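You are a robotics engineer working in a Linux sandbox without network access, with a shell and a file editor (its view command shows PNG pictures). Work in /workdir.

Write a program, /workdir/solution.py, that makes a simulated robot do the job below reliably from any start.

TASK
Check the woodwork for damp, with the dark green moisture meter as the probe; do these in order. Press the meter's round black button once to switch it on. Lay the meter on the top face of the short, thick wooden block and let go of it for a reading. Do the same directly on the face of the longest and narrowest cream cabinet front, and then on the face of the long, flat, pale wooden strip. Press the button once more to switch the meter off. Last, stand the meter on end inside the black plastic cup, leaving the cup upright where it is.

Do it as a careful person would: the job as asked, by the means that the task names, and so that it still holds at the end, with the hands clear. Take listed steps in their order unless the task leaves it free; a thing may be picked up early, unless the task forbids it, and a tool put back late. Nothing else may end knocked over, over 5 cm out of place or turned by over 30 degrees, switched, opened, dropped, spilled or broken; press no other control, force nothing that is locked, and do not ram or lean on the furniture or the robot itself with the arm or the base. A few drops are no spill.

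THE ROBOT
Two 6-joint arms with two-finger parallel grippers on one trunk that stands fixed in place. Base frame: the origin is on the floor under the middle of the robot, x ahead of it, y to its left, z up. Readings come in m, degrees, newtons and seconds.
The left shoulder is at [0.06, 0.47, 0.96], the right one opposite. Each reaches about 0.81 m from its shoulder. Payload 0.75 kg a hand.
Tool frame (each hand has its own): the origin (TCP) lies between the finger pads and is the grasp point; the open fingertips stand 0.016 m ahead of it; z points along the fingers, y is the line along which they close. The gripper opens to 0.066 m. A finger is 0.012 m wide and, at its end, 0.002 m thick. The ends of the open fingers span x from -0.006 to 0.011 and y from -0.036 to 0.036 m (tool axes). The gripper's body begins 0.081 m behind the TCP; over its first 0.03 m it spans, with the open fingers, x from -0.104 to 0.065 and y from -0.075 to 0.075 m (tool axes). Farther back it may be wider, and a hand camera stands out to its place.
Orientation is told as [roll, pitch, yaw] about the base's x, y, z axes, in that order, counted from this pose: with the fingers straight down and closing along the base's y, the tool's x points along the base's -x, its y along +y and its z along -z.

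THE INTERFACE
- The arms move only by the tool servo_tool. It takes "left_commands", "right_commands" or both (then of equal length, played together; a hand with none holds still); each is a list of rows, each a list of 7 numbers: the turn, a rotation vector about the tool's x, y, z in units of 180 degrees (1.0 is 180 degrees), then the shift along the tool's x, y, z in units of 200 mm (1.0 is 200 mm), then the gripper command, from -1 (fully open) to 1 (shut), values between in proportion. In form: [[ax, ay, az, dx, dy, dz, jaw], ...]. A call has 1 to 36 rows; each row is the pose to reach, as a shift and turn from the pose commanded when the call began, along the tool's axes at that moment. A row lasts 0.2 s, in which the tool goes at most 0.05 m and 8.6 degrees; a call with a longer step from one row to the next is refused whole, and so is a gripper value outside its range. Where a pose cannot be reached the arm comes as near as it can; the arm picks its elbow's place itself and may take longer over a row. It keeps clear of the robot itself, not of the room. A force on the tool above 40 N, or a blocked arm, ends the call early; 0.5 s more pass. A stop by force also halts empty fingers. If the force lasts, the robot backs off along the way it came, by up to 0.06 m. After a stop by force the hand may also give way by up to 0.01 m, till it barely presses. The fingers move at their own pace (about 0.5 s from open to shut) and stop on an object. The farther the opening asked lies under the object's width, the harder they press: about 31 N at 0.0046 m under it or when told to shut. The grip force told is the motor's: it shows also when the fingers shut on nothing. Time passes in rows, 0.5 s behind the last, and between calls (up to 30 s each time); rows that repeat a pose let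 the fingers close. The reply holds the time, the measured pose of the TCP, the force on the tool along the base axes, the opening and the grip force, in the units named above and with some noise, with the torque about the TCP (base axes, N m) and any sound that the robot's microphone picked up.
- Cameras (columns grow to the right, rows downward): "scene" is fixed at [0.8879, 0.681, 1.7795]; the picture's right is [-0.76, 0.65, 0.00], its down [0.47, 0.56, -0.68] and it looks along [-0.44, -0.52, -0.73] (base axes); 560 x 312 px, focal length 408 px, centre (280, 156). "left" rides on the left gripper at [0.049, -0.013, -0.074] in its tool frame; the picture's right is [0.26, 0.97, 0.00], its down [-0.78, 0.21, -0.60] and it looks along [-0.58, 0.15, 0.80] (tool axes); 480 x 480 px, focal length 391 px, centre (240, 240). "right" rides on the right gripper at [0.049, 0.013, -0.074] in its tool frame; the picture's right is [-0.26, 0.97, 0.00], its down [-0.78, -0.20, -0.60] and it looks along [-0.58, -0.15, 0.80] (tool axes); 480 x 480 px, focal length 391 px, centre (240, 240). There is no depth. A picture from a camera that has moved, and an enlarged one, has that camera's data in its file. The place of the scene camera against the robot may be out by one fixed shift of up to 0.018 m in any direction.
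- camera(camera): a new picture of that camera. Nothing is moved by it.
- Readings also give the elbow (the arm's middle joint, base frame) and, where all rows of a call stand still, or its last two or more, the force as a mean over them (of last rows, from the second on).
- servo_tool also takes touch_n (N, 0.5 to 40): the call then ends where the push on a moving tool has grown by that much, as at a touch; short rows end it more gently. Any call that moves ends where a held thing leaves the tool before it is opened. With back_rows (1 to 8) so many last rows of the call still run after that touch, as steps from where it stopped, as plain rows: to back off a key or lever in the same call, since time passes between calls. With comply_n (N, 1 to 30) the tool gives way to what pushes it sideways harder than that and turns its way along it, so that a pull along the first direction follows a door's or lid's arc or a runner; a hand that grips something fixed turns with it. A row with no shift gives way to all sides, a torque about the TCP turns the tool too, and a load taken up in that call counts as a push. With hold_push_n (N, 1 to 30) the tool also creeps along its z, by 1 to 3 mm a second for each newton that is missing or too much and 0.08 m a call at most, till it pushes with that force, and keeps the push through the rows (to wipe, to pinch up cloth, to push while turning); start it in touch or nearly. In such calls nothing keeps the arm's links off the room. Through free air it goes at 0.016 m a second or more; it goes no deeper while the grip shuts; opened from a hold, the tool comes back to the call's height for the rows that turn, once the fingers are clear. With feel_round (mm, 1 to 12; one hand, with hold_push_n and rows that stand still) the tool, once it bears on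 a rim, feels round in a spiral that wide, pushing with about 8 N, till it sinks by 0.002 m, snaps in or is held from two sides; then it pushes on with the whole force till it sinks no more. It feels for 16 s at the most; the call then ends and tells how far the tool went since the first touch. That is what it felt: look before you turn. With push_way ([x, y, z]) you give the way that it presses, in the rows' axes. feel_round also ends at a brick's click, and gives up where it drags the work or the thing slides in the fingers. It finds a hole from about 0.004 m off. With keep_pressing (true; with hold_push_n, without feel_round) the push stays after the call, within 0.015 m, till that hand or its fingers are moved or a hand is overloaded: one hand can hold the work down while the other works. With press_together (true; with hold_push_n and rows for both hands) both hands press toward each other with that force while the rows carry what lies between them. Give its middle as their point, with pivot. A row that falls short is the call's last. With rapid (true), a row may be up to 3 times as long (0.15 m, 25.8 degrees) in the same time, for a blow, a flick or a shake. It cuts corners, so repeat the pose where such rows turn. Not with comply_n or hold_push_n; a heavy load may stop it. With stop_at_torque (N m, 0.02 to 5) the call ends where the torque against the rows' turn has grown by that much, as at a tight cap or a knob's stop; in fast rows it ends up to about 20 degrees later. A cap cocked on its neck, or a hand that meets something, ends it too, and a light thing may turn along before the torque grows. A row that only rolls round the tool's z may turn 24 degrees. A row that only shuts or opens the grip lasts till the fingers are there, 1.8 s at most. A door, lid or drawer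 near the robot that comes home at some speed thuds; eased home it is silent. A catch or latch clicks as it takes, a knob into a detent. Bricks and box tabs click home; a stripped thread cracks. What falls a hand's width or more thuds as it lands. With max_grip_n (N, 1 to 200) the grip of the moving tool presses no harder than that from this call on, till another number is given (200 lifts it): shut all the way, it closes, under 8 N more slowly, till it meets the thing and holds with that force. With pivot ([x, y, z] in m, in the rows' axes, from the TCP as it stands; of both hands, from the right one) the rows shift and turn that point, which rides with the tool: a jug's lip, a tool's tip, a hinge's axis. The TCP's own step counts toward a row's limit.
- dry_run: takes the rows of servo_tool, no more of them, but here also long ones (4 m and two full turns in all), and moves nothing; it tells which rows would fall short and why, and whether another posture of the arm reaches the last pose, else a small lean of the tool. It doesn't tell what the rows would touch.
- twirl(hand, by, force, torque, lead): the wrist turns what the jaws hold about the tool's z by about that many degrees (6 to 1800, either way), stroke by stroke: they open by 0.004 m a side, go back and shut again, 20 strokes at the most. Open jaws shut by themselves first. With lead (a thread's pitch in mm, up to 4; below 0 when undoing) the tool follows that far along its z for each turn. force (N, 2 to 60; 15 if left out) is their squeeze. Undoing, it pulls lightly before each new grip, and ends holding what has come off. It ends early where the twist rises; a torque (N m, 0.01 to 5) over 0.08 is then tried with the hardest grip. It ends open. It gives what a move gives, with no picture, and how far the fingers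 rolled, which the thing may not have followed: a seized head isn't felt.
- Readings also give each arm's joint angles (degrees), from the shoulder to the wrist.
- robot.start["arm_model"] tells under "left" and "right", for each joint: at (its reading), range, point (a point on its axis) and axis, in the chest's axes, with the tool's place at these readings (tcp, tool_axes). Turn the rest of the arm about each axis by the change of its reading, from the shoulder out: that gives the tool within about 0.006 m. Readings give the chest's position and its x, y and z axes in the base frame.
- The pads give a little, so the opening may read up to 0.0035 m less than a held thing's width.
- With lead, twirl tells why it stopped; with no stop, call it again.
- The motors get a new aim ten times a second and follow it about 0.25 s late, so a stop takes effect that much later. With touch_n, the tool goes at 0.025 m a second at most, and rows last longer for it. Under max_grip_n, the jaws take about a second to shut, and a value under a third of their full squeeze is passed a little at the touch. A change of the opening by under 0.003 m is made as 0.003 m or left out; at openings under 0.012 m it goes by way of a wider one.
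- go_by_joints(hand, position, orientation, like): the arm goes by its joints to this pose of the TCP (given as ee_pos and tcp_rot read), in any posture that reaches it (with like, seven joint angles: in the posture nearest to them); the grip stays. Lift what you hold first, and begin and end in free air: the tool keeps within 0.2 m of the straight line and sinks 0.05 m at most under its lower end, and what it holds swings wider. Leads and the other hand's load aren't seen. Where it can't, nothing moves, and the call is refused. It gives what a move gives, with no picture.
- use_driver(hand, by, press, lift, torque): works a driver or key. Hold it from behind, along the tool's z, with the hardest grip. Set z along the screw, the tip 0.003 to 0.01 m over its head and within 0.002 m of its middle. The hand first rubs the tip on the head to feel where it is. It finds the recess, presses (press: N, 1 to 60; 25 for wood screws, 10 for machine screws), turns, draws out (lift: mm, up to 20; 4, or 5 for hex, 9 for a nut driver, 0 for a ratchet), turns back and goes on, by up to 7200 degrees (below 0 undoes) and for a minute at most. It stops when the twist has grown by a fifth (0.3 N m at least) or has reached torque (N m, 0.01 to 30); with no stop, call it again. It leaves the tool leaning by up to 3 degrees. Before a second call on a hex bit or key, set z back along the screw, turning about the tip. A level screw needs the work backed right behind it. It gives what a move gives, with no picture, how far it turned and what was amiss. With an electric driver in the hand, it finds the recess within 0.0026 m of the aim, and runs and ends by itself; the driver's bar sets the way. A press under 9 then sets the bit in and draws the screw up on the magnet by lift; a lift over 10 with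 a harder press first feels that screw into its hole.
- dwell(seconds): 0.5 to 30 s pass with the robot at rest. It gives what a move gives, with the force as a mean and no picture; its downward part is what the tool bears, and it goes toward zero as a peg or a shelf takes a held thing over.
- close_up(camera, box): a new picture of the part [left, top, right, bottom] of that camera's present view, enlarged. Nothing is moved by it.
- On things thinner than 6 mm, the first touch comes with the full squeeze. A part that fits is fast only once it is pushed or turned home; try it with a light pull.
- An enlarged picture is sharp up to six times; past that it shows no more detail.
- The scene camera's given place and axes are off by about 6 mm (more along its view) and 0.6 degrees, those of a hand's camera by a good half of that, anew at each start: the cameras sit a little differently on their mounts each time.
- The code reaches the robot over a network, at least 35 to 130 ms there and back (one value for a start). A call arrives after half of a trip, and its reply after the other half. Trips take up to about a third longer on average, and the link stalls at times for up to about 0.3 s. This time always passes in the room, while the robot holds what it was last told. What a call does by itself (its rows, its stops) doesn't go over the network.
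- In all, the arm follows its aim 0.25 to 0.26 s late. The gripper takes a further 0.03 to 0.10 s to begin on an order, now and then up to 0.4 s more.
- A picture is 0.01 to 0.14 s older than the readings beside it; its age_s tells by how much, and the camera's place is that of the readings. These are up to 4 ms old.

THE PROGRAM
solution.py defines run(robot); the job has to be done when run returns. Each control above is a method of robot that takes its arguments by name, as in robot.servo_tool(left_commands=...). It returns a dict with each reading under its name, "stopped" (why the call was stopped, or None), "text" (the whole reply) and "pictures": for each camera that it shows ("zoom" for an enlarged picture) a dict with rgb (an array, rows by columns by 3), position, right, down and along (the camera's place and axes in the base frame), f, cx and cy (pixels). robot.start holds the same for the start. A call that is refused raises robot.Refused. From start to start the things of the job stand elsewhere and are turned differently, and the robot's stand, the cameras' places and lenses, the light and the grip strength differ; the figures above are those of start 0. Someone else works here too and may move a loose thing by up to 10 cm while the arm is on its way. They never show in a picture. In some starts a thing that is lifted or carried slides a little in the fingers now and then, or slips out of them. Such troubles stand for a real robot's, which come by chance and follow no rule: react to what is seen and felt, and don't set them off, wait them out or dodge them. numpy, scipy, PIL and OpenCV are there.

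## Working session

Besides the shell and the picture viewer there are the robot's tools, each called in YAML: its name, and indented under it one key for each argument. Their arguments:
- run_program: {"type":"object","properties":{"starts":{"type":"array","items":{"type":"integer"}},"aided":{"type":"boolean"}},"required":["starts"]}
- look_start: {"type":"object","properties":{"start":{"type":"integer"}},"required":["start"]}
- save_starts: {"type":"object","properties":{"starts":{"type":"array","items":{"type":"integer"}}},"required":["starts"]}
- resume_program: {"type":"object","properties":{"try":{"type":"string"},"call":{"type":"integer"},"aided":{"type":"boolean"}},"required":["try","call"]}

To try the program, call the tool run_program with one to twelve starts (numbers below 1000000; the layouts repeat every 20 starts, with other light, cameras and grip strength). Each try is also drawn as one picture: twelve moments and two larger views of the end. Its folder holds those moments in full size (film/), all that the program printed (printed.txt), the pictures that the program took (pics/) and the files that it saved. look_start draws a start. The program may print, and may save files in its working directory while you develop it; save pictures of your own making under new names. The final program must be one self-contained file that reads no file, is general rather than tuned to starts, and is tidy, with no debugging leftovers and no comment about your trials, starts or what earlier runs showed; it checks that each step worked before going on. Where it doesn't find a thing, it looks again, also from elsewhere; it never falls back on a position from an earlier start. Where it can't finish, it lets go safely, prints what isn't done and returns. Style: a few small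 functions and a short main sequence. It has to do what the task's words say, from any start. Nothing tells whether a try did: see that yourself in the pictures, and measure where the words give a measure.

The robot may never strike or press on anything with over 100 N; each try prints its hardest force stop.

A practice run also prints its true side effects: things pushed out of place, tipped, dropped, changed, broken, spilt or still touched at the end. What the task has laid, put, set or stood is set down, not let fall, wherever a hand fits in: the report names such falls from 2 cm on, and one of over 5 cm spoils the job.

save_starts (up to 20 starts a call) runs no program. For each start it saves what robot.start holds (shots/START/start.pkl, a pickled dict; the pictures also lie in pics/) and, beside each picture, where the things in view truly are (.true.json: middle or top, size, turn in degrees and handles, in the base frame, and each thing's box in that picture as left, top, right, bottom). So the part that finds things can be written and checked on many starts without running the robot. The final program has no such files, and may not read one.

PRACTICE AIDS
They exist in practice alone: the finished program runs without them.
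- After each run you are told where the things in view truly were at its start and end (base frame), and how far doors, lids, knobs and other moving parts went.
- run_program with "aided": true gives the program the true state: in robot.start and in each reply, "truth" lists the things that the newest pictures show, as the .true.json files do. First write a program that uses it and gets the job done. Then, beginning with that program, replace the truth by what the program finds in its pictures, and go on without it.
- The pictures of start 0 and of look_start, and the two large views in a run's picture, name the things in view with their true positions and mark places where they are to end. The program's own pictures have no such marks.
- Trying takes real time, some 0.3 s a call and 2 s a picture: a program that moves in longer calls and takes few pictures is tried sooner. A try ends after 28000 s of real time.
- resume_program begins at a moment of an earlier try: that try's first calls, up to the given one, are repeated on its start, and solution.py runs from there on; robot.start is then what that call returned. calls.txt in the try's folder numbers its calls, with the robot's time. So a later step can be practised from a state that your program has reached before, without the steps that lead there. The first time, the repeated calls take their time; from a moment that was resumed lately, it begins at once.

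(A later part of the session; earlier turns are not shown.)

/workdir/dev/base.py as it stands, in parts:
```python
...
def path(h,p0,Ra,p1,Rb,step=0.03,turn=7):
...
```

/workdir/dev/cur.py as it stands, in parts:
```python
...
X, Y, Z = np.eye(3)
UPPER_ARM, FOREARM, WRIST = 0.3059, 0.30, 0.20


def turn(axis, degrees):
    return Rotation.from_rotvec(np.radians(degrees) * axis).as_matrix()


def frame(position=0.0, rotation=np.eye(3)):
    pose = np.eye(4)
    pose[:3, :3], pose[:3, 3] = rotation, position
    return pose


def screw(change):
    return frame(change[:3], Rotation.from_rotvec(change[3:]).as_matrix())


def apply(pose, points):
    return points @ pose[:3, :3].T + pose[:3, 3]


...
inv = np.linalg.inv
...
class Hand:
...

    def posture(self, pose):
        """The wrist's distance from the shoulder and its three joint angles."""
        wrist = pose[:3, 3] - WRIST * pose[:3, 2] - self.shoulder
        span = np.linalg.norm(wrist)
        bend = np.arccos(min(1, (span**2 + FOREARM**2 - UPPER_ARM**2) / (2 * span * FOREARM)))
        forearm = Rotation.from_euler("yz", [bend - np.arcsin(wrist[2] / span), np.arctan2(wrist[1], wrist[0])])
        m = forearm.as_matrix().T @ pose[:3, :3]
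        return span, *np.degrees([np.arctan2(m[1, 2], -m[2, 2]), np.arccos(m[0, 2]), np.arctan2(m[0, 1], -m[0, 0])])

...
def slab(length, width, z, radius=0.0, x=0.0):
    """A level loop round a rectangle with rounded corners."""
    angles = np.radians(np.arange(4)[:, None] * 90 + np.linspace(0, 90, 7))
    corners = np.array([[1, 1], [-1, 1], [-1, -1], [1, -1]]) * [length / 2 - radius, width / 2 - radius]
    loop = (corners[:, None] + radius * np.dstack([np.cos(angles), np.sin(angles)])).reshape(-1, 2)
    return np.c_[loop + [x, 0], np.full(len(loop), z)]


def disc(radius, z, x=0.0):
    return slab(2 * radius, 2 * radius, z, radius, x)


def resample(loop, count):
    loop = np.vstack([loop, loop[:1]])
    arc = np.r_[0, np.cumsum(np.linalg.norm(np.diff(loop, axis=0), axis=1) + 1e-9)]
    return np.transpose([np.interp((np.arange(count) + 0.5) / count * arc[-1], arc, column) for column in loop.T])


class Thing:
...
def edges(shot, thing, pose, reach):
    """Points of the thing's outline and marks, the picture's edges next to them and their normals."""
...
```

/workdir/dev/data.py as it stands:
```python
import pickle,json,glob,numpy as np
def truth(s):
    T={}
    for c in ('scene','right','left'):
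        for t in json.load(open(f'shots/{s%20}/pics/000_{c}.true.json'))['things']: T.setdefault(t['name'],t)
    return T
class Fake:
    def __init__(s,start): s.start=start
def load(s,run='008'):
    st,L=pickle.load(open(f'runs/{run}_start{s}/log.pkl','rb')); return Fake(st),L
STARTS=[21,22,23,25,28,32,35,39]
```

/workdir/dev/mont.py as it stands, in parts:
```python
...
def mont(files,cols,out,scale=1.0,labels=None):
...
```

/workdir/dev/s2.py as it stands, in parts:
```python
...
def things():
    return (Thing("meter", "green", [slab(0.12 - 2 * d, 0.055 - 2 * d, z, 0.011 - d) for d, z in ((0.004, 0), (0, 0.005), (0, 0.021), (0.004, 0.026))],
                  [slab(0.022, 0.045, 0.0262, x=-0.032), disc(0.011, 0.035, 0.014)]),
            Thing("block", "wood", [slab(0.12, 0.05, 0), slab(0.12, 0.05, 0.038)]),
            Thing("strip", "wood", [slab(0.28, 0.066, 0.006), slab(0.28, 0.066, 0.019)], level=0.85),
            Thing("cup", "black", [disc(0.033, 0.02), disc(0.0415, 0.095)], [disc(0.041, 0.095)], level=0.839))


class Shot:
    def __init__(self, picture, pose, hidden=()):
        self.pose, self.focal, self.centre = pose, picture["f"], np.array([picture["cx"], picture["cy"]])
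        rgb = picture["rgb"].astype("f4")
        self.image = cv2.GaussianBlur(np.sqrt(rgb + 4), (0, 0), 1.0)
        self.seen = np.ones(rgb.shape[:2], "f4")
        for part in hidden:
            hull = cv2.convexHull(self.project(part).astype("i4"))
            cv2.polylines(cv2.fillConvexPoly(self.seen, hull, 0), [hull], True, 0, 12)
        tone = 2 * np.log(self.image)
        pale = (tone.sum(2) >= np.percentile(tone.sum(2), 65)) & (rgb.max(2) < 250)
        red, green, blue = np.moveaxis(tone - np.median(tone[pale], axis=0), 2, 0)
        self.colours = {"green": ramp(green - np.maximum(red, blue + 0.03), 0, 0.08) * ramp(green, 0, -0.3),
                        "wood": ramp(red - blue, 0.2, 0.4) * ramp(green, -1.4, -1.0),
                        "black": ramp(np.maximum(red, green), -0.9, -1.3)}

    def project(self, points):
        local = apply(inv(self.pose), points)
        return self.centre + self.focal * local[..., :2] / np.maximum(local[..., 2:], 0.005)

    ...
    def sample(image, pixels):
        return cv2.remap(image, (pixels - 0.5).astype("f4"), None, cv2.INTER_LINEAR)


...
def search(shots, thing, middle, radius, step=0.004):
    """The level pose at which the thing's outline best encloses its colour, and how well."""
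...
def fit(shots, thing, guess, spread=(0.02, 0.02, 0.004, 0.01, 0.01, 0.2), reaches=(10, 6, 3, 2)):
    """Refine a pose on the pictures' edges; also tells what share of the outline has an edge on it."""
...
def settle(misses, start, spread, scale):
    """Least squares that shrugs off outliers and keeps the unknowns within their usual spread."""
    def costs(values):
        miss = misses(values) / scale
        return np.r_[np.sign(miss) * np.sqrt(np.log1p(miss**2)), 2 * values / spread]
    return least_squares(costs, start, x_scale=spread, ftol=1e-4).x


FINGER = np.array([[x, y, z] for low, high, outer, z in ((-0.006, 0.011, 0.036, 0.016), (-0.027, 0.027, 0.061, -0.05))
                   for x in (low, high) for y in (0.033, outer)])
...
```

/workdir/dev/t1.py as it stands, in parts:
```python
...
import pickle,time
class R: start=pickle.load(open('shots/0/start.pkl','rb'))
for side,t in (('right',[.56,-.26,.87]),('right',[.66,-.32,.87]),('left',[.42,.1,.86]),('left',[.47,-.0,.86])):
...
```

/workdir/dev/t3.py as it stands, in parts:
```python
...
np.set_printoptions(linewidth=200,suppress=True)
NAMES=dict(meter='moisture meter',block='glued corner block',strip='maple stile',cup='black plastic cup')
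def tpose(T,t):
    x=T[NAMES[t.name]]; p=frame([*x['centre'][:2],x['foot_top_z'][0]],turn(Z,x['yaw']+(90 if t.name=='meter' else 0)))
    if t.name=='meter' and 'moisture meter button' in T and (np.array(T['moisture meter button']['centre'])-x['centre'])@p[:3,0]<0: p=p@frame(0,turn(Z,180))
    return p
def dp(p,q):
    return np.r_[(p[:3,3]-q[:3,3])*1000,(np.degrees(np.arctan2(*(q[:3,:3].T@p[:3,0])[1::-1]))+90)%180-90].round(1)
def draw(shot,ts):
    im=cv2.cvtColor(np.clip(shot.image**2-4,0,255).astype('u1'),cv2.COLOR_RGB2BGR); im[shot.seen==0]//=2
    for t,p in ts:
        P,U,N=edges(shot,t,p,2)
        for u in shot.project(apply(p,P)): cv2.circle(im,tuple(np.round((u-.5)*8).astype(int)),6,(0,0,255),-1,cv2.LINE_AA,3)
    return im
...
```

View /workdir/dev/o.png

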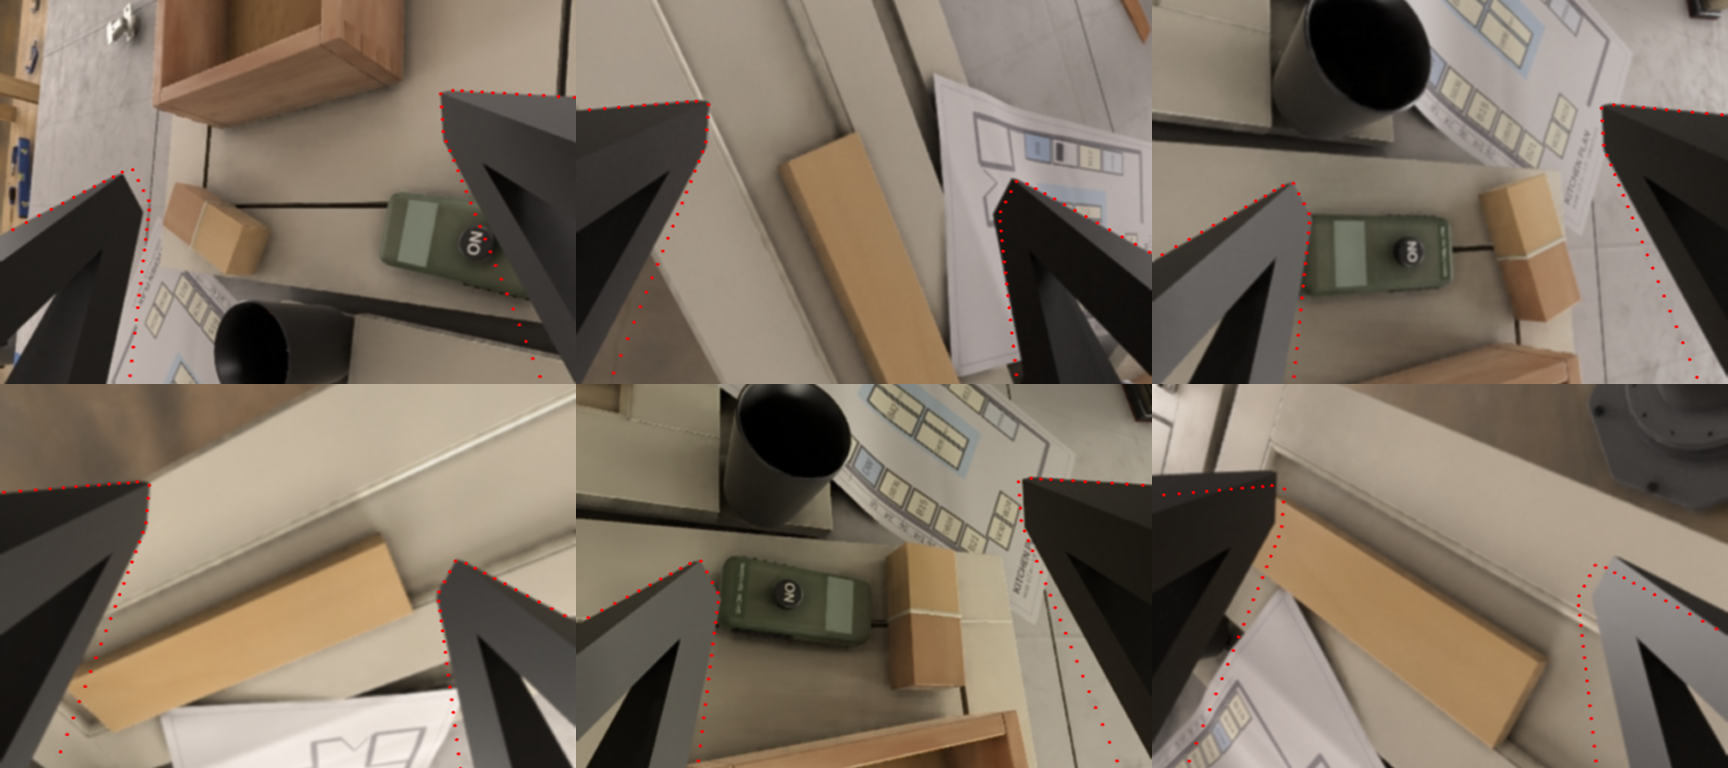

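```bash
cd /workdir; cat > dev/t7.py <<'EOF'
import sys,time; sys.path.insert(0,'dev')
from t3 import *
# outlines as seen by the right camera: far end of top edge, tip corner, lower corner, far end of lower edge
OUT=[np.array([[0,238],[108,185],[123,214],[104,320.]]),np.array([[478,129],[370,123],[371,165],[430,270.]])]
D={}
ims=[]
for s in STARTS:
    r,L=load(s)
    for side,V in (('right',L[1:8]),('left',L[11:18])):
        h=Hand(r,side); S=[Shot(v['pictures'][side],h.mount) for v in V]
        G=np.median([np.hypot(*np.gradient(sh.image.mean(2))) for sh in S],0).astype('f4'); G=np.minimum(G,.5)
        if side=='left': G=G[:,::-1].copy()
        Gb=cv2.GaussianBlur(G,(0,0),2); res=[]; im=cv2.cvtColor((G*500).astype('u1'),cv2.COLOR_GRAY2BGR)
        for O in OUT:
            seg=lambda a,b:a+np.linspace(.1,.9,30)[:,None]*(b-a)
            sc=lambda I,O:sum(Shot.sample(I,seg(O[i],O[i+1])[None]).mean() for i in range(3))
            d=max(itertools.product(range(-24,25),repeat=2),key=lambda d:sc(Gb,O+d)); O=O+d
            Ls=[]
            for i in range(3):
                a,b=O[i],O[i+1]; n=(b-a)[::-1]*[-1,1]/np.linalg.norm(b-a); R=np.arange(-8,8.1,.5) if i!=1 else np.arange(-4,4.1,.25)
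                u,v=max(itertools.product(R,R),key=lambda x:Shot.sample(G,seg(a+x[0]*n,b+x[1]*n)[None]).mean())
                Ls.append(np.array([a+u*n,b+v*n]))
            def inter(A,B):
                l=np.cross(np.cross([*A[0],1],[*A[1],1]),np.cross([*B[0],1],[*B[1],1])); return l[:2]/l[2]
            O=np.array([Ls[0][0],inter(Ls[0],Ls[1]),inter(Ls[1],Ls[2]),Ls[2][1]]); cv2.polylines(im,[O.astype('i4')],False,(0,0,255))
            if side=='left': O[:,0]=480-O[:,0]
            res.append(O)
        D[s,side]=(np.array(res),h.mount,S[0]); ims.append(im[60:340])
pickle.dump({k:v[:2] for k,v in D.items()},open('dev/fing.pkl','wb'))
mont(ims,4,'dev/o.png',.8)
# 3D fit, each finger on its own
def unpack(x): 
    g=x[:16].reshape(2,8); return [np.array([[a[0],a[1],-.02],[a[2],a[3],.016],[a[4],a[5],.016],[a[6],a[7],-.02]])*[1,sd,1] for a,sd in zip(g,(-1,1))]
def miss(x):
    F=unpack(x); out=[]
    for k,((s,side),(O,M,sh)) in enumerate(D.items()):
        sh.pose=M@screw(x[16+6*k:22+6*k])
        for f,o in zip(F if side=='right' else F[::-1],O):
            u=sh.project(f); out+=list((u[1:3]-o[1:3]).ravel())
            for i,j in((0,1),(3,2)):
                d=u[i]-u[j]; d/=np.linalg.norm(d); e=o[i]-u[j]; out.append(d[0]*e[1]-d[1]*e[0])
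    return np.array(out)
g0=np.tile([.016,.05,.009,.034,0,.0335,-.012,.036],2); sp=np.r_[np.tile([.01,.01,.005,.001,.005,.0003,.01,.01],2),np.tile([.003]*3+[.006]*3,16)]
x0=np.r_[g0,np.zeros(96)]
x=least_squares(lambda x:np.r_[miss(x)/.7,(x-x0)/sp],x0,x_scale=sp,loss='soft_l1').x
print((x[:16]*1000).round(1).reshape(2,8),np.abs(miss(x)).reshape(16,2,6).mean(0).round(1))
E=x[16:].reshape(16,6)*1000; REF=pickle.load(open('dev/ref.pkl','rb'))
print(np.c_[E,np.array(list(REF.values()))[:,6:]*1000].round(1)); print(E.mean(0).round(1),E.std(0).round(1))
EOF
python3 dev/t7.py
```

```text
[[ 18.   44.8   9.6  33.7  -0.8  33.4 -11.6  35.8]
 [ 17.5  47.6   9.6  33.8  -0.7  33.4 -10.8  35.6]] [[0.5 0.3 0.3 2.  0.2 0.3]
 [0.6 0.3 0.8 1.3 0.2 0.2]]
[[ 1.1  0.9  1.7  3.1  2.2  4.5  1.7  2.3  3.8  7.2  1.8  1.3]
 [ 1.9  0.2 -4.6  2.2  0.3 -7.1  0.7 -0.7 -1.6  1.   8.6  6.8]
 [-2.3 -0.4 -1.5 -0.7  1.3  4.3  2.6 -1.7  3.3 -3.4 -5.2 -4.2]
 [-1.2  0.4 -2.3 -3.3 -1.8 -3.3 -2.3  0.7  0.8 -5.4  5.5  3.4]
 [-1.   0.2  2.7 -0.1  2.   5.5 -0.3  1.1 -1.3 -5.2  4.3  3.3]
 [ 0.2  1.   6.9 -3.1 -4.7 -1.8 -1.2  2.   8.4  3.1 -0.6  0. ]
 [-0.8 -0.5 -4.4 -0.2 -2.5  3.7  0.1 -1.7 -1.2 -2.1 -1.2 -0.3]
 [ 0.9  0.7 -2.6  2.6  0.4 -6.5  0.7 -0.2 -0.1 -1.1  0.3  0.6]
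 [-0.7 -0.7 -1.7  4.7 -1.7  1.2  0.2  2.8 -2.5  5.8 -3.5 -2.7]
 [ 1.4  3.7  2.2 -7.6 -1.4  2.5 -0.2  4.8  0.7 -3.   5.8  4.3]
 [ 1.  -0.2 -0.5  6.6  2.4  4.4  4.6 -3.5  3.5  1.7 -5.8 -6.3]
 [ 0.8  0.2 -6.6  4.6  5.7 -6.5  0.1 -0.3 -4.2  3.   2.2  1.1]
 [-1.2  2.5 -1.2  0.3 -0.6  1.8 -0.3  1.3  1.9 -2.  -4.5 -3.4]
 [-1.9 -0.9 -5.4  7.4 -2.2 -8.8 -3.2 -2.1 -3.7 -1.5  1.  -0.1]
 [ 3.7  0.9  5.6  1.5 -0.   1.9  1.5  2.5  5.3  5.2 -0.  -1.2]
 [ 0.3 -0.1  3.2 -2.2 -0.5 -4.1  0.6 -2.4 -2.3 -7.1 -0.5  0.2]]
[ 0.1  0.5 -0.5  1.  -0.1 -0.5] [1.5 1.2 3.8 3.8 2.4 4.7]
```

View /workdir/dev/o.png

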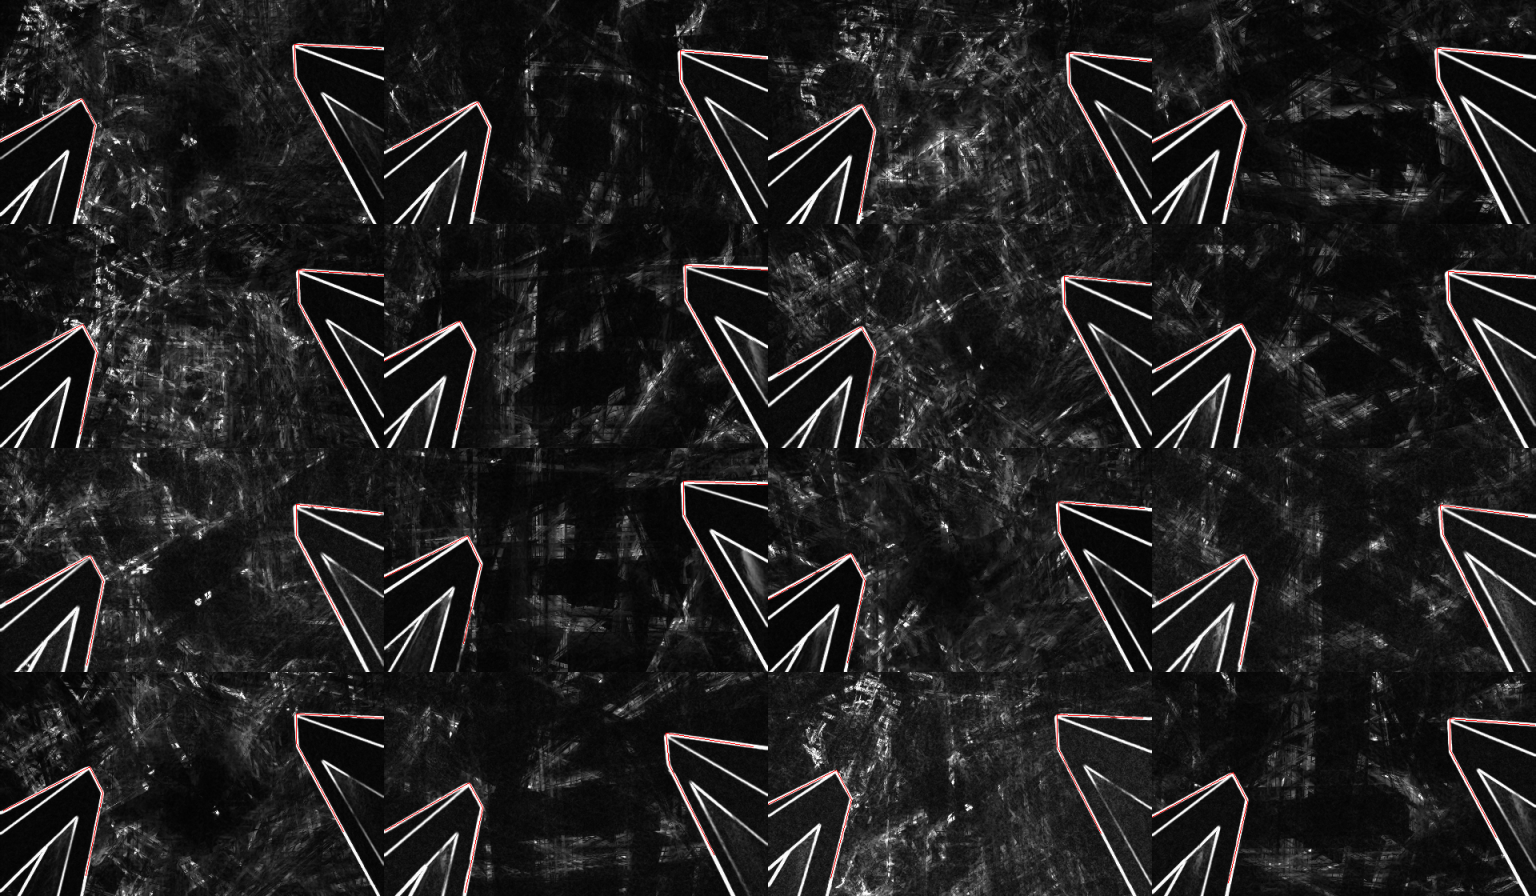

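```bash
cd /workdir; python3 - <<'EOF'
s=open('dev/s2.py').read()
s=s[:s.index('FINGER = ')]+'''FINGER = np.array([[0.018, 0.046, -0.02], [0.0096, 0.0337, 0.016], [-0.0007, 0.0334, 0.016], [-0.011, 0.0357, -0.02]])
FINGER_BODY = np.vstack([FINGER] + [[x, y, -0.06] for x in (-0.023, 0.027) for y in (0.037, 0.061)])
MIRROR = np.array([[1, -1, 1], [1, 1, 1]])


def hand_shot(hand, reply):
    pose = hand.pose(reply)
    finger = FINGER_BODY - Y * (0.033 - reply[hand.side + "_gripper_width"] / 2)
    return Shot(reply["pictures"][hand.side], pose @ hand.mount @ screw(hand.errors[6:]), [apply(pose, finger * side) for side in MIRROR])


def fingertips(lens, shots):
    """Where the fingertips show: theirs are the only edges that stay put from view to view."""
    still = np.median([np.hypot(*np.gradient(shot.image.mean(axis=2))) for shot in shots], axis=0)
    still = cv2.GaussianBlur(np.minimum(still, 0.5), (0, 0), 1.5)
    shifts = np.mgrid[-30:31, -30:31].reshape(2, -1).T
    for side in MIRROR:
        corners = lens.project(FINGER * side)
        outline = np.vstack([np.linspace(corners[i], corners[j] * k + corners[i] * (1 - k), 20) for i, j, k in ((1, 0, 0.4), (1, 2, 1), (2, 3, 0.4))])
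        yield corners[1] + shifts[Shot.sample(still, outline + shifts[:, None]).sum(axis=1).argmax()]


def matches(shots):
    """For each two views, the rays (in camera axes) to details that both show."""
    sift, features = cv2.SIFT_create(contrastThreshold=0.01), []
    for shot in shots:
        keys, looks = sift.detectAndCompute(shot.grey, cv2.erode(shot.seen, np.ones((21, 21))).astype("u1"))
        rays = np.c_[(cv2.KeyPoint_convert(keys) + 0.25 - shot.centre) / shot.focal, np.ones(len(keys))]
        features.append((rays / np.linalg.norm(rays, axis=1, keepdims=True), np.sqrt(looks / looks.sum(axis=1, keepdims=True))))
    for (i, (rays, looks)), (j, (other_rays, other_looks)) in itertools.combinations(enumerate(features), 2):
        best = [a for a, b in cv2.BFMatcher().knnMatch(looks, other_looks, k=2) if a.distance < 0.8 * b.distance]
        yield i, j, rays[[m.queryIdx for m in best]], other_rays[[m.trainIdx for m in best]]


def calibrate(hand, replies):
    shots = [hand_shot(hand, reply) for reply in replies]
    lens = Shot(replies[0]["pictures"][hand.side], hand.mount)
    tips, pairs = list(fingertips(lens, shots)), list(matches(shots))
    linked = np.eye(12)
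    linked[(0, 1, 2), (3, 4, 4)] = -0.37, 0.1, -0.25

    def misses(values):
        errors = linked @ values
        lens.pose = hand.mount @ screw(errors[6:])
        eyes, out = [hand.pose(reply, errors) @ lens.pose for reply in replies], []
        for i, j, rays, other_rays in pairs:
            base, rays, other_rays = eyes[i][:3, 3] - eyes[j][:3, 3], rays @ eyes[i][:3, :3].T, other_rays @ eyes[j][:3, :3].T
            planes = np.cross(base, rays), np.cross(base, other_rays)
            out.append(lens.focal * (planes[0] * other_rays).sum(axis=1) / np.linalg.norm(np.hstack(planes), axis=1))
        return np.concatenate(out + [(lens.project(FINGER[1] * MIRROR) - tips).ravel() / 4] * TW)
    values = np.zeros(12)
    for scale in (12, 6, 3, 1.5):
        values = settle(misses, values, np.repeat([0.004, 0.06, 0.004, 0.006], 3), scale)
    hand.errors = linked @ values
    m = misses(values)
    return int((np.abs(m) < 1).sum()), len(m), tips, (lens.project(FINGER[1] * MIRROR) - tips).ravel()
TW = 30
'''
s=s.replace("        rgb = picture[\"rgb\"].astype(\"f4\")\n","        rgb, self.grey = picture[\"rgb\"].astype(\"f4\"), cv2.cvtColor(picture[\"rgb\"], cv2.COLOR_RGB2GRAY)\n")
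open('dev/s2.py','w').write(s)
EOF
cat dev/s1.py dev/s2.py > dev/cur.py
cat > dev/t8.py <<'EOF'
import sys,time; sys.path.insert(0,'dev')
from t3 import *
REF=pickle.load(open('dev/ref.pkl','rb')); CAL={}; DD=[]
for s in STARTS:
    r,L=load(s); T=truth(s)
    for side,V,names in (('right',L[1:8],('meter','block','cup')),('left',L[11:18],('strip',))):
        h=Hand(r,side); t0=time.time(); c=calibrate(h,V); CAL[s,side]=h.errors
        d=[inv(h.pose(v,REF[s,side])@h.mount@screw(REF[s,side][6:]))@h.pose(v)@h.mount@screw(h.errors[6:]) for v in V]
        rot=np.mean([np.linalg.norm(Rotation.from_matrix(x[:3,:3]).as_rotvec(degrees=True)) for x in d])
        out=f'{s} {side} {c[:2]} {c[3].round(0)} rot {rot:.2f} pos {np.mean([np.linalg.norm(x[:3,3]) for x in d])*1000:.1f}'
        for k,t in enumerate(t for t in things() if t.name in names):
            S=[hand_shot(h,L[8+k])] if side=='right' else [hand_shot(h,v) for v in V]
            tp=tpose(T,t); g,sc=search(S,t,tp[:3,3]+[.03,.02,0],.06)
            p,q=max((fit(S,t,g@frame(0,turn(Z,a))) for a in (0,180)),key=lambda x:x[1]); out+=f' | {t.name} {sc:.2f} {dp(p,tp)[:3+(k<2)]} {q:.2f}'
        print(out)
pickle.dump(CAL,open('dev/cal.pkl','wb'))
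EOF
python3 dev/t8.py
```

```text
21 right (371, 786) [ 1. -1.  0.  1.] rot 0.21 pos 3.7 | meter 0.50 [ 1.4 -0.4 -3.7  2.8] 0.68 | block 0.81 [ 2.4 -0.  -0.1 -0.1] 0.97 | cup 0.75 [-3.5 -6.1 -2.5] 0.59
21 left (219, 699) [-1.  1.  1. -1.] rot 0.64 pos 8.0 | strip 0.86 [-8.2 -5.5 -0.1  0.1] 0.88
22 right (854, 1737) [-1. -1.  0.  1.] rot 0.84 pos 6.0 | meter 0.53 [-2.6  1.7 -3.   0.9] 0.82 | block 0.71 [-3.1  1.1 -3.4  0.2] 1.00 | cup 0.70 [-5.8 -5.3 -1.7] 0.55
22 left (385, 1077) [-0. -0.  0. -0.] rot 0.27 pos 3.6 | strip 0.84 [-1.2 -4.7 -1.8 -0.2] 0.84
23 right (529, 959) [ 0. -1. -0.  1.] rot 1.27 pos 4.8 | meter 0.62 [ 7.5 -0.8 -3.7 -0.3] 0.87 | block 0.70 [ 9.9 -0.2  1.6  0.5] 0.89 | cup 0.71 [ 7.4 -4.9 -1.6] 0.60
23 left (323, 928) [ 1.  0. -0. -1.] rot 0.34 pos 4.2 | strip 0.86 [-2.4  0.3  1.9 -0.6] 0.86
25 right (764, 1636) [ 0. -1.  1. -0.] rot 0.42 pos 4.1 | meter 0.52 [-4.  -0.6 -3.  -0.8] 0.74 | block 0.80 [-2.5 -0.2 -1.   0.6] 0.89 | cup 0.74 [-4.6 -4.2 -1. ] 0.63
25 left (412, 1151) [-1.  2.  1. -0.] rot 0.16 pos 1.7 | strip 0.86 [-0.8  1.5 -0.4 -0.1] 0.91
28 right (589, 1452) [-5.  1. -0.  2.] rot 1.14 pos 6.0 | meter 0.49 [ 6.4  1.7 -3.6  0.1] 0.88 | block 0.80 [ 5.5  0.1  1.2 -0.1] 0.87 | cup 0.72 [ 3.7 -4.8  0.4] 0.62
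28 left (284, 804) [-0.  0. -1. -1.] rot 0.30 pos 3.2 | strip 0.87 [ 2.9  1.1 -2.3  0.1] 0.92
32 right (471, 1012) [-1.  0.  0.  1.] rot 0.75 pos 6.1 | meter 0.49 [-4.1  1.4 -0.3  0.4] 0.79 | block 0.80 [-4.8  1.1 -1.4 -0. ] 0.98 | cup 0.69 [-8.4 -4.3 -2.3] 0.51
32 left (399, 1201) [13. -0.  4. -3.] rot 0.48 pos 4.9 | strip 0.85 [-1.3 -0.6 -0.6  0.2] 0.79
35 right (324, 654) [-0. -1.  0.  1.] rot 0.39 pos 2.3 | meter 0.57 [-2.8 -1.1  0.8 -0.3] 0.86 | block 0.78 [-1.3  0.4 -2.  -0. ] 0.98 | cup 0.73 [-8.8 -4.5 -2.3] 0.56
35 left (394, 1141) [-1. -0. -0. -0.] rot 0.60 pos 2.6 | strip 0.81 [-0.2 -1.4 -2.  -0.8] 0.87
39 right (406, 1115) [2. 2. 7. 4.] rot 0.80 pos 4.0 | meter 0.57 [-0.6  0.4 -1.9  0.2] 0.76 | block 0.80 [ 1.1 -0.1 -0.2 -0.1] 0.94 | cup 0.76 [-5.1 -2.1  0.4] 0.67
39 left (253, 674) [ 0.  1. -0. -1.] rot 0.94 pos 8.6 | strip 0.85 [-10.8  -1.7   2.7  -1. ] 0.84
```

```bash
cd /workdir; python3 - <<'EOF'
s=open('dev/s2.py').read()
s=s[:s.index('def calibrate')]+'''def calibrate(hand, replies):
    shots = [hand_shot(hand, reply) for reply in replies]
    lens = Shot(replies[0]["pictures"][hand.side], hand.mount)
    tips, pairs = list(fingertips(lens, shots)), list(matches(shots))
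    shift = settle(lambda change: (lens.project(apply(screw(change), FINGER[1] * MIRROR)) - tips).ravel() / 10,
                   np.zeros(6), np.repeat([0.1, 0.15], 3), 1)
    hand.mount = inv(screw(shift)) @ hand.mount
    linked = np.eye(9)
    linked[(0, 1, 2), (3, 4, 4)] = -0.37, 0.1, -0.25

    def misses(values):
        eyes, out = [hand.eye(reply, linked @ values) for reply in replies], []
        for i, j, rays, other_rays in pairs:
            base, rays, other_rays = eyes[i][:3, 3] - eyes[j][:3, 3], rays @ eyes[i][:3, :3].T, other_rays @ eyes[j][:3, :3].T
            planes = np.cross(base, rays), np.cross(base, other_rays)
            out.append(lens.focal * (planes[0] * other_rays).sum(axis=1) / np.linalg.norm(np.hstack(planes), axis=1))
        return np.concatenate(out)
    values = np.zeros(9)
    for scale in (12, 6, 3, 1.5):
        values = settle(misses, values, np.repeat([S1, 0.06, S3], 3), scale)
    hand.errors = linked @ values
    m = misses(values)
    return int((np.abs(m) < 1).sum()), len(m), tips, (lens.project(apply(screw(shift), FINGER[1] * MIRROR)) - tips).ravel()
S1, S3 = .004, .006
'''
s=s.replace("pose @ hand.mount @ screw(hand.errors[6:]), [apply","hand.eye(reply, hand.errors), [apply")
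open('dev/s2.py','w').write(s)
s=open('dev/s1.py').read()
s=s.replace("np.zeros(12)","np.zeros(9)")
s=s.replace('''    def posture(self, pose):''','''    def eye(self, reply, errors):
        return self.pose(reply, errors) @ frame(TIP) @ screw(np.r_[0, 0, 0, errors[6:]]) @ frame(-TIP) @ self.mount

    def posture(self, pose):''')
s=s.replace("UPPER_ARM, FOREARM, WRIST = 0.3059, 0.30, 0.20\n","UPPER_ARM, FOREARM, WRIST = 0.3059, 0.30, 0.20\nTIP = np.array([0.004, 0, 0.014])\n")
open('dev/s1.py','w').write(s)
EOF
cat dev/s1.py dev/s2.py > dev/cur.py
cat > dev/t8.py <<'EOF'
import sys,time; sys.path.insert(0,'dev')
from t3 import *
import cur
REF=pickle.load(open('dev/ref.pkl','rb')); FI=pickle.load(open('dev/fing.pkl','rb'))
for S1,S3 in ((.001,.002),(.002,.004),(.004,.006)):
  cur.S1,cur.S3=S1,S3; CAL={}; out=[]
  for s in STARTS:
    r,L=load(s)
    for side,V in (('right',L[1:8]),('left',L[11:18])):
        h=Hand(r,side); M=h.mount; c=calibrate(h,V); CAL[s,side]=h.errors,h.mount
        d=[inv(h.pose(v,REF[s,side])@M@screw(REF[s,side][6:]))@h.eye(v,h.errors) for v in V]
        rot=np.mean([np.linalg.norm(Rotation.from_matrix(x[:3,:3]).as_rotvec(degrees=True)) for x in d])
        O=FI[s,side][0][:,1]; O=O if side=='right' else O[::-1]
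        out.append((rot,np.mean([np.linalg.norm(x[:3,3]) for x in d])*1000,c[0],np.abs(c[3]).max(),np.abs(O-c[2]).max()))
  print(S1,S3); print(np.array(out).T.round(1)); print(np.mean(out,0).round(2))
  if S1==.002: pickle.dump(CAL,open('dev/cal.pkl','wb'))
EOF
python3 dev/t8.py
cat > dev/t9.py <<'EOF'
import sys,time; sys.path.insert(0,'dev')
from t3 import *
CAL=pickle.load(open('dev/cal.pkl','rb'))
def hand(s,r,side='right'):
    h=Hand(r,side); h.errors,h.mount=CAL[s,side]; return h
if __name__=='__main__':
  ims=[]
  for s in (21,25,35,39):
    r,L=load(s); T=truth(s); h=hand(s,r)
    for k,t in ((8,things()[0]),(10,things()[3])):
        S=[hand_shot(h,L[k])]; tp=tpose(T,t); g,sc=search(S,t,tp[:3,3],.03)
        p,q=max((fit(S,t,g@frame(0,turn(Z,a))) for a in (0,180)),key=lambda x:x[1])
        im=draw(S[0],[(t,p)]); u=S[0].project(p[:3,3]+t.height*.7*Z).astype(int); ims.append(im[max(u[1]-125,0):u[1]+125,max(u[0]-110,0):u[0]+110])
  mont(ims,4,'dev/o.png',2)
EOF
python3 dev/t9.py
```

```text
0.001 0.002
[[  0.3   0.8   0.8   0.6   1.2   0.3   0.3   0.3   0.8   0.7   0.8   0.2   0.6   0.3   1.1   1.1]
 [  3.6   8.1   6.4   4.2   3.1   4.2   3.8   2.2   4.3   3.9   6.2   2.3   3.2   2.5   3.2   8.9]
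 [240.   96.  717.  241.  384.  204.  646.  285.  477.  148.  334.  329.  199.  265.  349.  112. ]
 [  0.4   0.4   0.6   0.    0.5   0.1   0.2   0.4   0.3   0.    0.2   0.2   0.5   0.1   0.4   0.3]
 [  0.8   1.5   1.5   1.3   1.1   1.5   1.    2.1   1.6   1.6   1.    1.8   1.5   2.9   1.7   1.8]]
[  0.65   4.38 314.12   0.29   1.55]
0.002 0.004
[[  0.2   0.8   0.8   0.4   1.1   0.3   0.4   0.2   0.9   0.5   0.8   0.2   0.5   0.5   1.2   0.9]
 [  3.6   8.    6.2   4.1   3.5   4.1   3.9   2.1   4.7   3.7   6.3   2.2   3.    2.4   3.3   8.8]
 [249.   98.  731.  257.  399.  204.  647.  291.  475.  155.  354.  327.  201.  270.  353.  115. ]
 [  0.4   0.4   0.6   0.    0.5   0.1   0.2   0.4   0.3   0.    0.2   0.2   0.5   0.1   0.4   0.3]
 [  0.8   1.5   1.5   1.3   1.1   1.5   1.    2.1   1.6   1.6   1.    1.8   1.5   2.9   1.7   1.8]]
[  0.6    4.37 320.38   0.29   1.55]
0.004 0.006
[[  0.3   0.8   0.8   0.3   1.3   0.3   0.4   0.1   1.1   0.3   0.8   0.2   0.5   0.7   1.2   0.9]
 [  3.7   8.    6.1   3.7   4.6   3.9   4.1   2.1   7.2   3.3   6.3   1.9   2.4   2.1   4.4   8.5]
 [249.   98.  733.  265.  408.  203.  646.  291.  498.  165.  353.  329.  203.  281.  379.  134. ]
 [  0.4   0.4   0.6   0.    0.5   0.1   0.2   0.4   0.3   0.    0.2   0.2   0.5   0.1   0.4   0.3]
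 [  0.8   1.5   1.5   1.3   1.1   1.5   1.    2.1   1.6   1.6   1.    1.8   1.5   2.9   1.7   1.8]]
[  0.62   4.52 327.19   0.29   1.55]
```

View /workdir/dev/o.png

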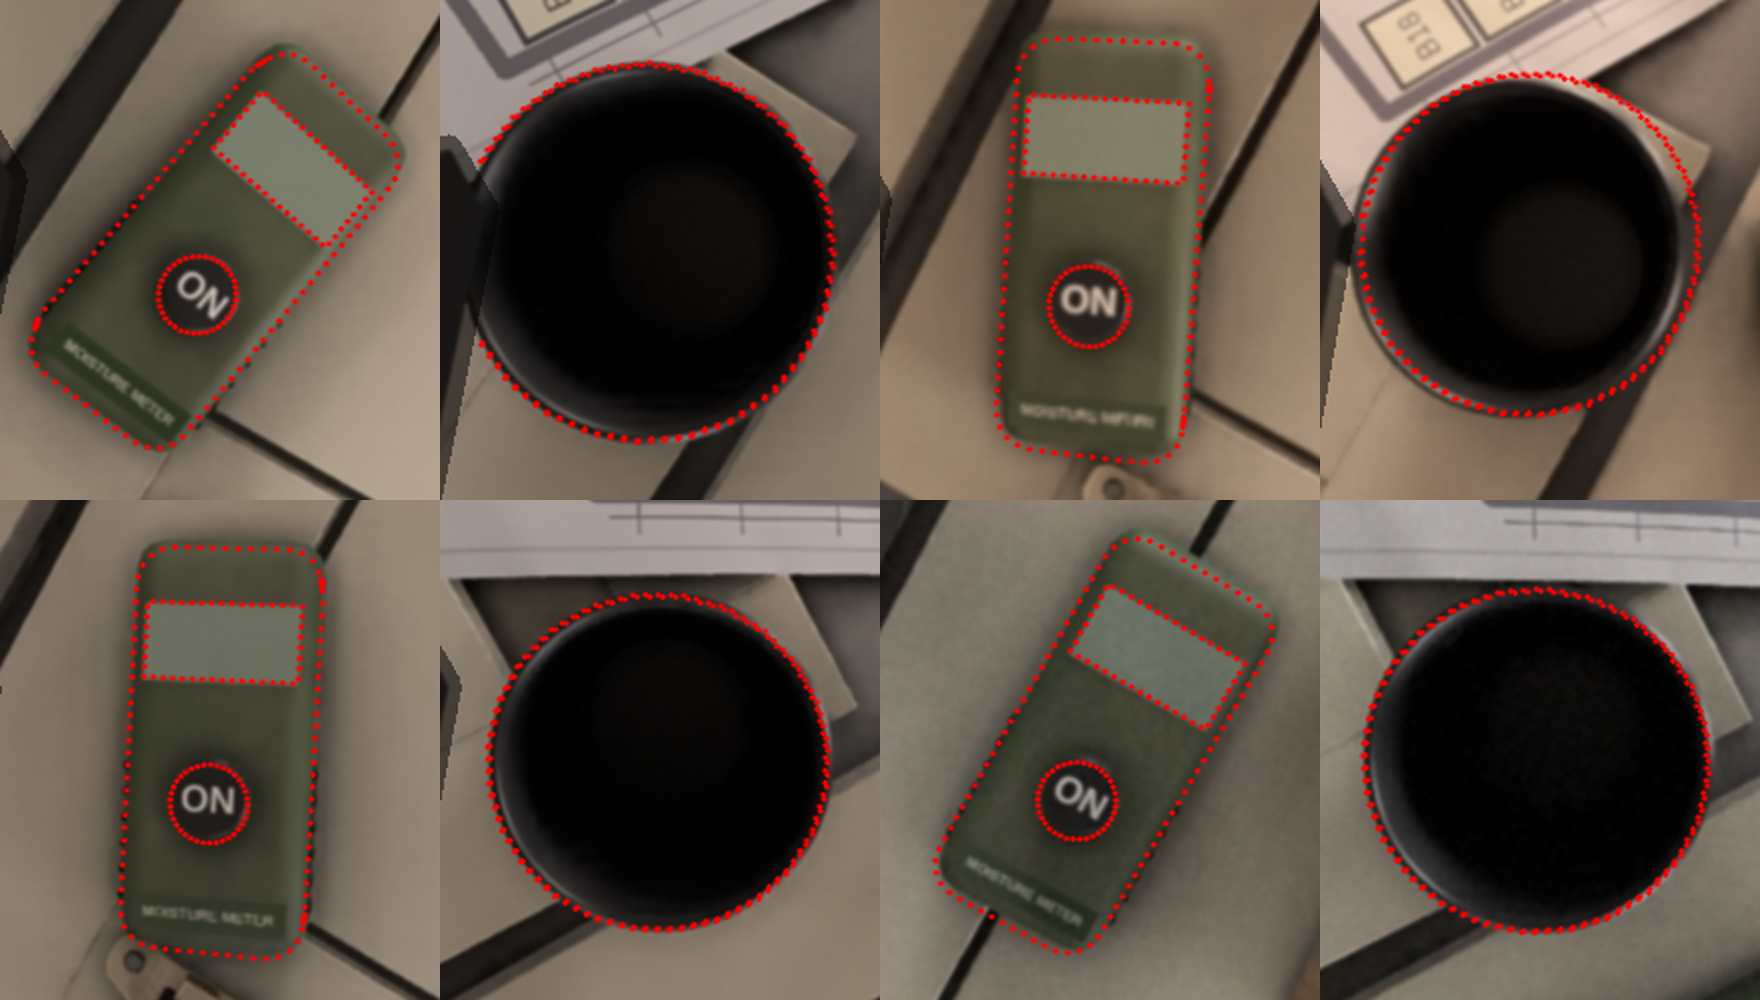

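```bash
cd /workdir; cat > dev/t10.py <<'EOF'
import sys,time; sys.path.insert(0,'dev')
from t9 import *
import cur
names='L W rc rb dx dl dw dz bx br bz lx ll lw'.split()
g0=np.array([120,55,10,5,-30.5,22,44,26.3,14.4,11,35,50,10,42.])/1000
def meter(g):
    L,W,rc,rb,dx,dl,dw,dz,bx,br,bz,lx,ll,lw=g; a=np.radians([0,30,60,90])
    lay=[(rb*(1-np.cos(t)),z) for t in a for z in (rb*(1-np.sin(t)),.026-rb*(1-np.sin(t)))]
    return Thing('meter','green',[slab(L-2*d,W-2*d,z,max(rc-d,.001)) for d,z in lay],[slab(dl,dw,dz,x=dx),disc(br,bz,bx),slab(ll,lw,dz,x=lx)])
V=[]; t=meter(g0); SP=(.02,.02,.01,.03,.03,.2)
for s in STARTS:
    r,L=load(s); T=truth(s); h=hand(s,r)
    for k in (1,3,4,6,8):
        sh=hand_shot(h,L[k]); tp=tpose(T,t); g,sc=search([sh],t,tp[:3,3],.02); g[:3,:3]=g[:3,:3] if g[:3,0]@tp[:3,0]>0 else g[:3,:3]@turn(Z,180)
        p,q=fit([sh],t,g,SP)
        if q>.6: V.append([sh,p])
print(len(V))
L=pickle.load(open('runs/007_start0/log.pkl','rb')); r=Fake(pickle.load(open('shots/0/start.pkl','rb'))); h=Hand(r,'right'); h.errors[:6]=np.array([-13,3,-6,34,20,10])/1000
n0=len(V)
for l in L:
    if 'right' not in l.get('pictures',{}): continue
    T={x['name']:x for x in l['truth']}
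    if 'moisture meter' not in T or T['moisture meter']['tilt']>3: continue
    sh=hand_shot(h,l); tp=tpose(T,t)
    p,q=fit([sh],t,tp,SP,(24,16,10,6,4,3,2)); print(round(q,2),end=' ')
    if q>.3: V.append([sh,p])
g=g0.copy(); SG=np.array([.2,.2,3,3,3,3,3,.5,1,1,1,3,3,3])/1000
for it in range(5):
    H=np.diag(1/SG**2)*50; b=-H@(g-g0)
    for v in V:
        sh,p=v; v[1],q=fit([sh],meter(g),p,SP,(4,3)); p=v[1]
        P,U,N=edges(sh,meter(g),p,3)
        def pts(g):
            t=meter(g); loops=list(t.marks)+[t.body[hi]]
            return np.vstack([resample(l,n) for l,n in zip(loops,ns)])
        t=meter(g); hi=cv2.convexHull(sh.project(apply(p,t.body)).astype('f4'),returnPoints=False)[:,0]
        ns=[int(np.ptp(l,axis=0).sum()*400)+20 for l in list(t.marks)+[t.body[hi]]]
        idx=cKDTree(pts(g)).query(P)[1]
        f=lambda x:((sh.project(apply(p@screw(x[14:]),pts(g+x[:14])[idx]))-U)*N).sum(1)
        r0=f(np.zeros(20)); J=np.array([(f(1e-6*e)-r0)/1e-6 for e in np.eye(20)]).T; w=1/(1+r0**2)*(np.abs(r0)<5)
        A=J.T@(J*w[:,None]); a=-J.T@(w*r0); A[14:,14:]+=np.diag(4/np.array(SP)**2)
        K=A[:14,14:]@inv(A[14:,14:]); H+=A[:14,:14]-K@A[14:,:14]; b+=a[:14]-K@a[14:]
    g=g+np.linalg.solve(H,b)
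print(dict(zip(names,(g*1000).round(1).tolist())))
ims=[draw(sh,[(meter(g),p)]) for sh,p in V[n0::max(1,(len(V)-n0)//8)][:8]]
mont(ims,4,'dev/o.png',.9)
# cup
for s in STARTS:
    r,L=load(s); T=truth(s); h=hand(s,r); t=things()[3]; out=[]
    for S in ([hand_shot(h,L[10])],[hand_shot(h,l) for l in L[1:8]]):
        tp=tpose(T,t); g,sc=search(S,t,tp[:3,3],.03); p,q=fit(S,t,g,(.02,.02,.004,1e-5,1e-5,1e-5)); out+=[dp(p,tp)[:3],round(q,2)]
    print(s,*out)
EOF
python3 dev/t10.py
```

```text
40
0.87 0.69 0.73 0.71 0.73 0.92 0.72 0.6 0.74 0.69 0.81 0.7 0.75 0.74 0.7 0.82 0.69 0.7 0.77 0.82 0.81 0.68 0.61 0.69 0.66 0.78 0.69 0.6 0.67 0.69 0.74 {'L': 120.0, 'W': 55.0, 'rc': 10.1, 'rb': 6.3, 'dx': -29.7, 'dl': 22.4, 'dw': 44.8, 'dz': 26.8, 'bx': 14.8, 'br': 10.7, 'bz': 34.9, 'lx': 50.2, 'll': 10.3, 'lw': 41.3}
21 [ 1.9 -0.4  3.1] 0.92 [ 2.1 -0.4  1.6] 0.77
22 [-1.2 -3.7 -0.2] 0.51 [-2.8  3.5 -2.4] 0.75
23 [8.5 0.2 1. ] 0.92 [ 8.3 -0.1  0.1] 0.79
25 [ 0.1 -3.   6.6] 0.63 [-2.2  1.2  1.4] 0.8
28 [ 6.7 -4.5  3. ] 0.51 [4.3 0.8 3. ] 0.74
32 [ 0.5 -4.2 -1. ] 0.44 [-5.3  2.5  0. ] 0.79
35 [-1.1  1.8  2.8] 0.86 [0.1 1.2 0.9] 0.8
39 [2.4 1.5 1.3] 0.88 [3.3 3.4 2.9] 0.79
```

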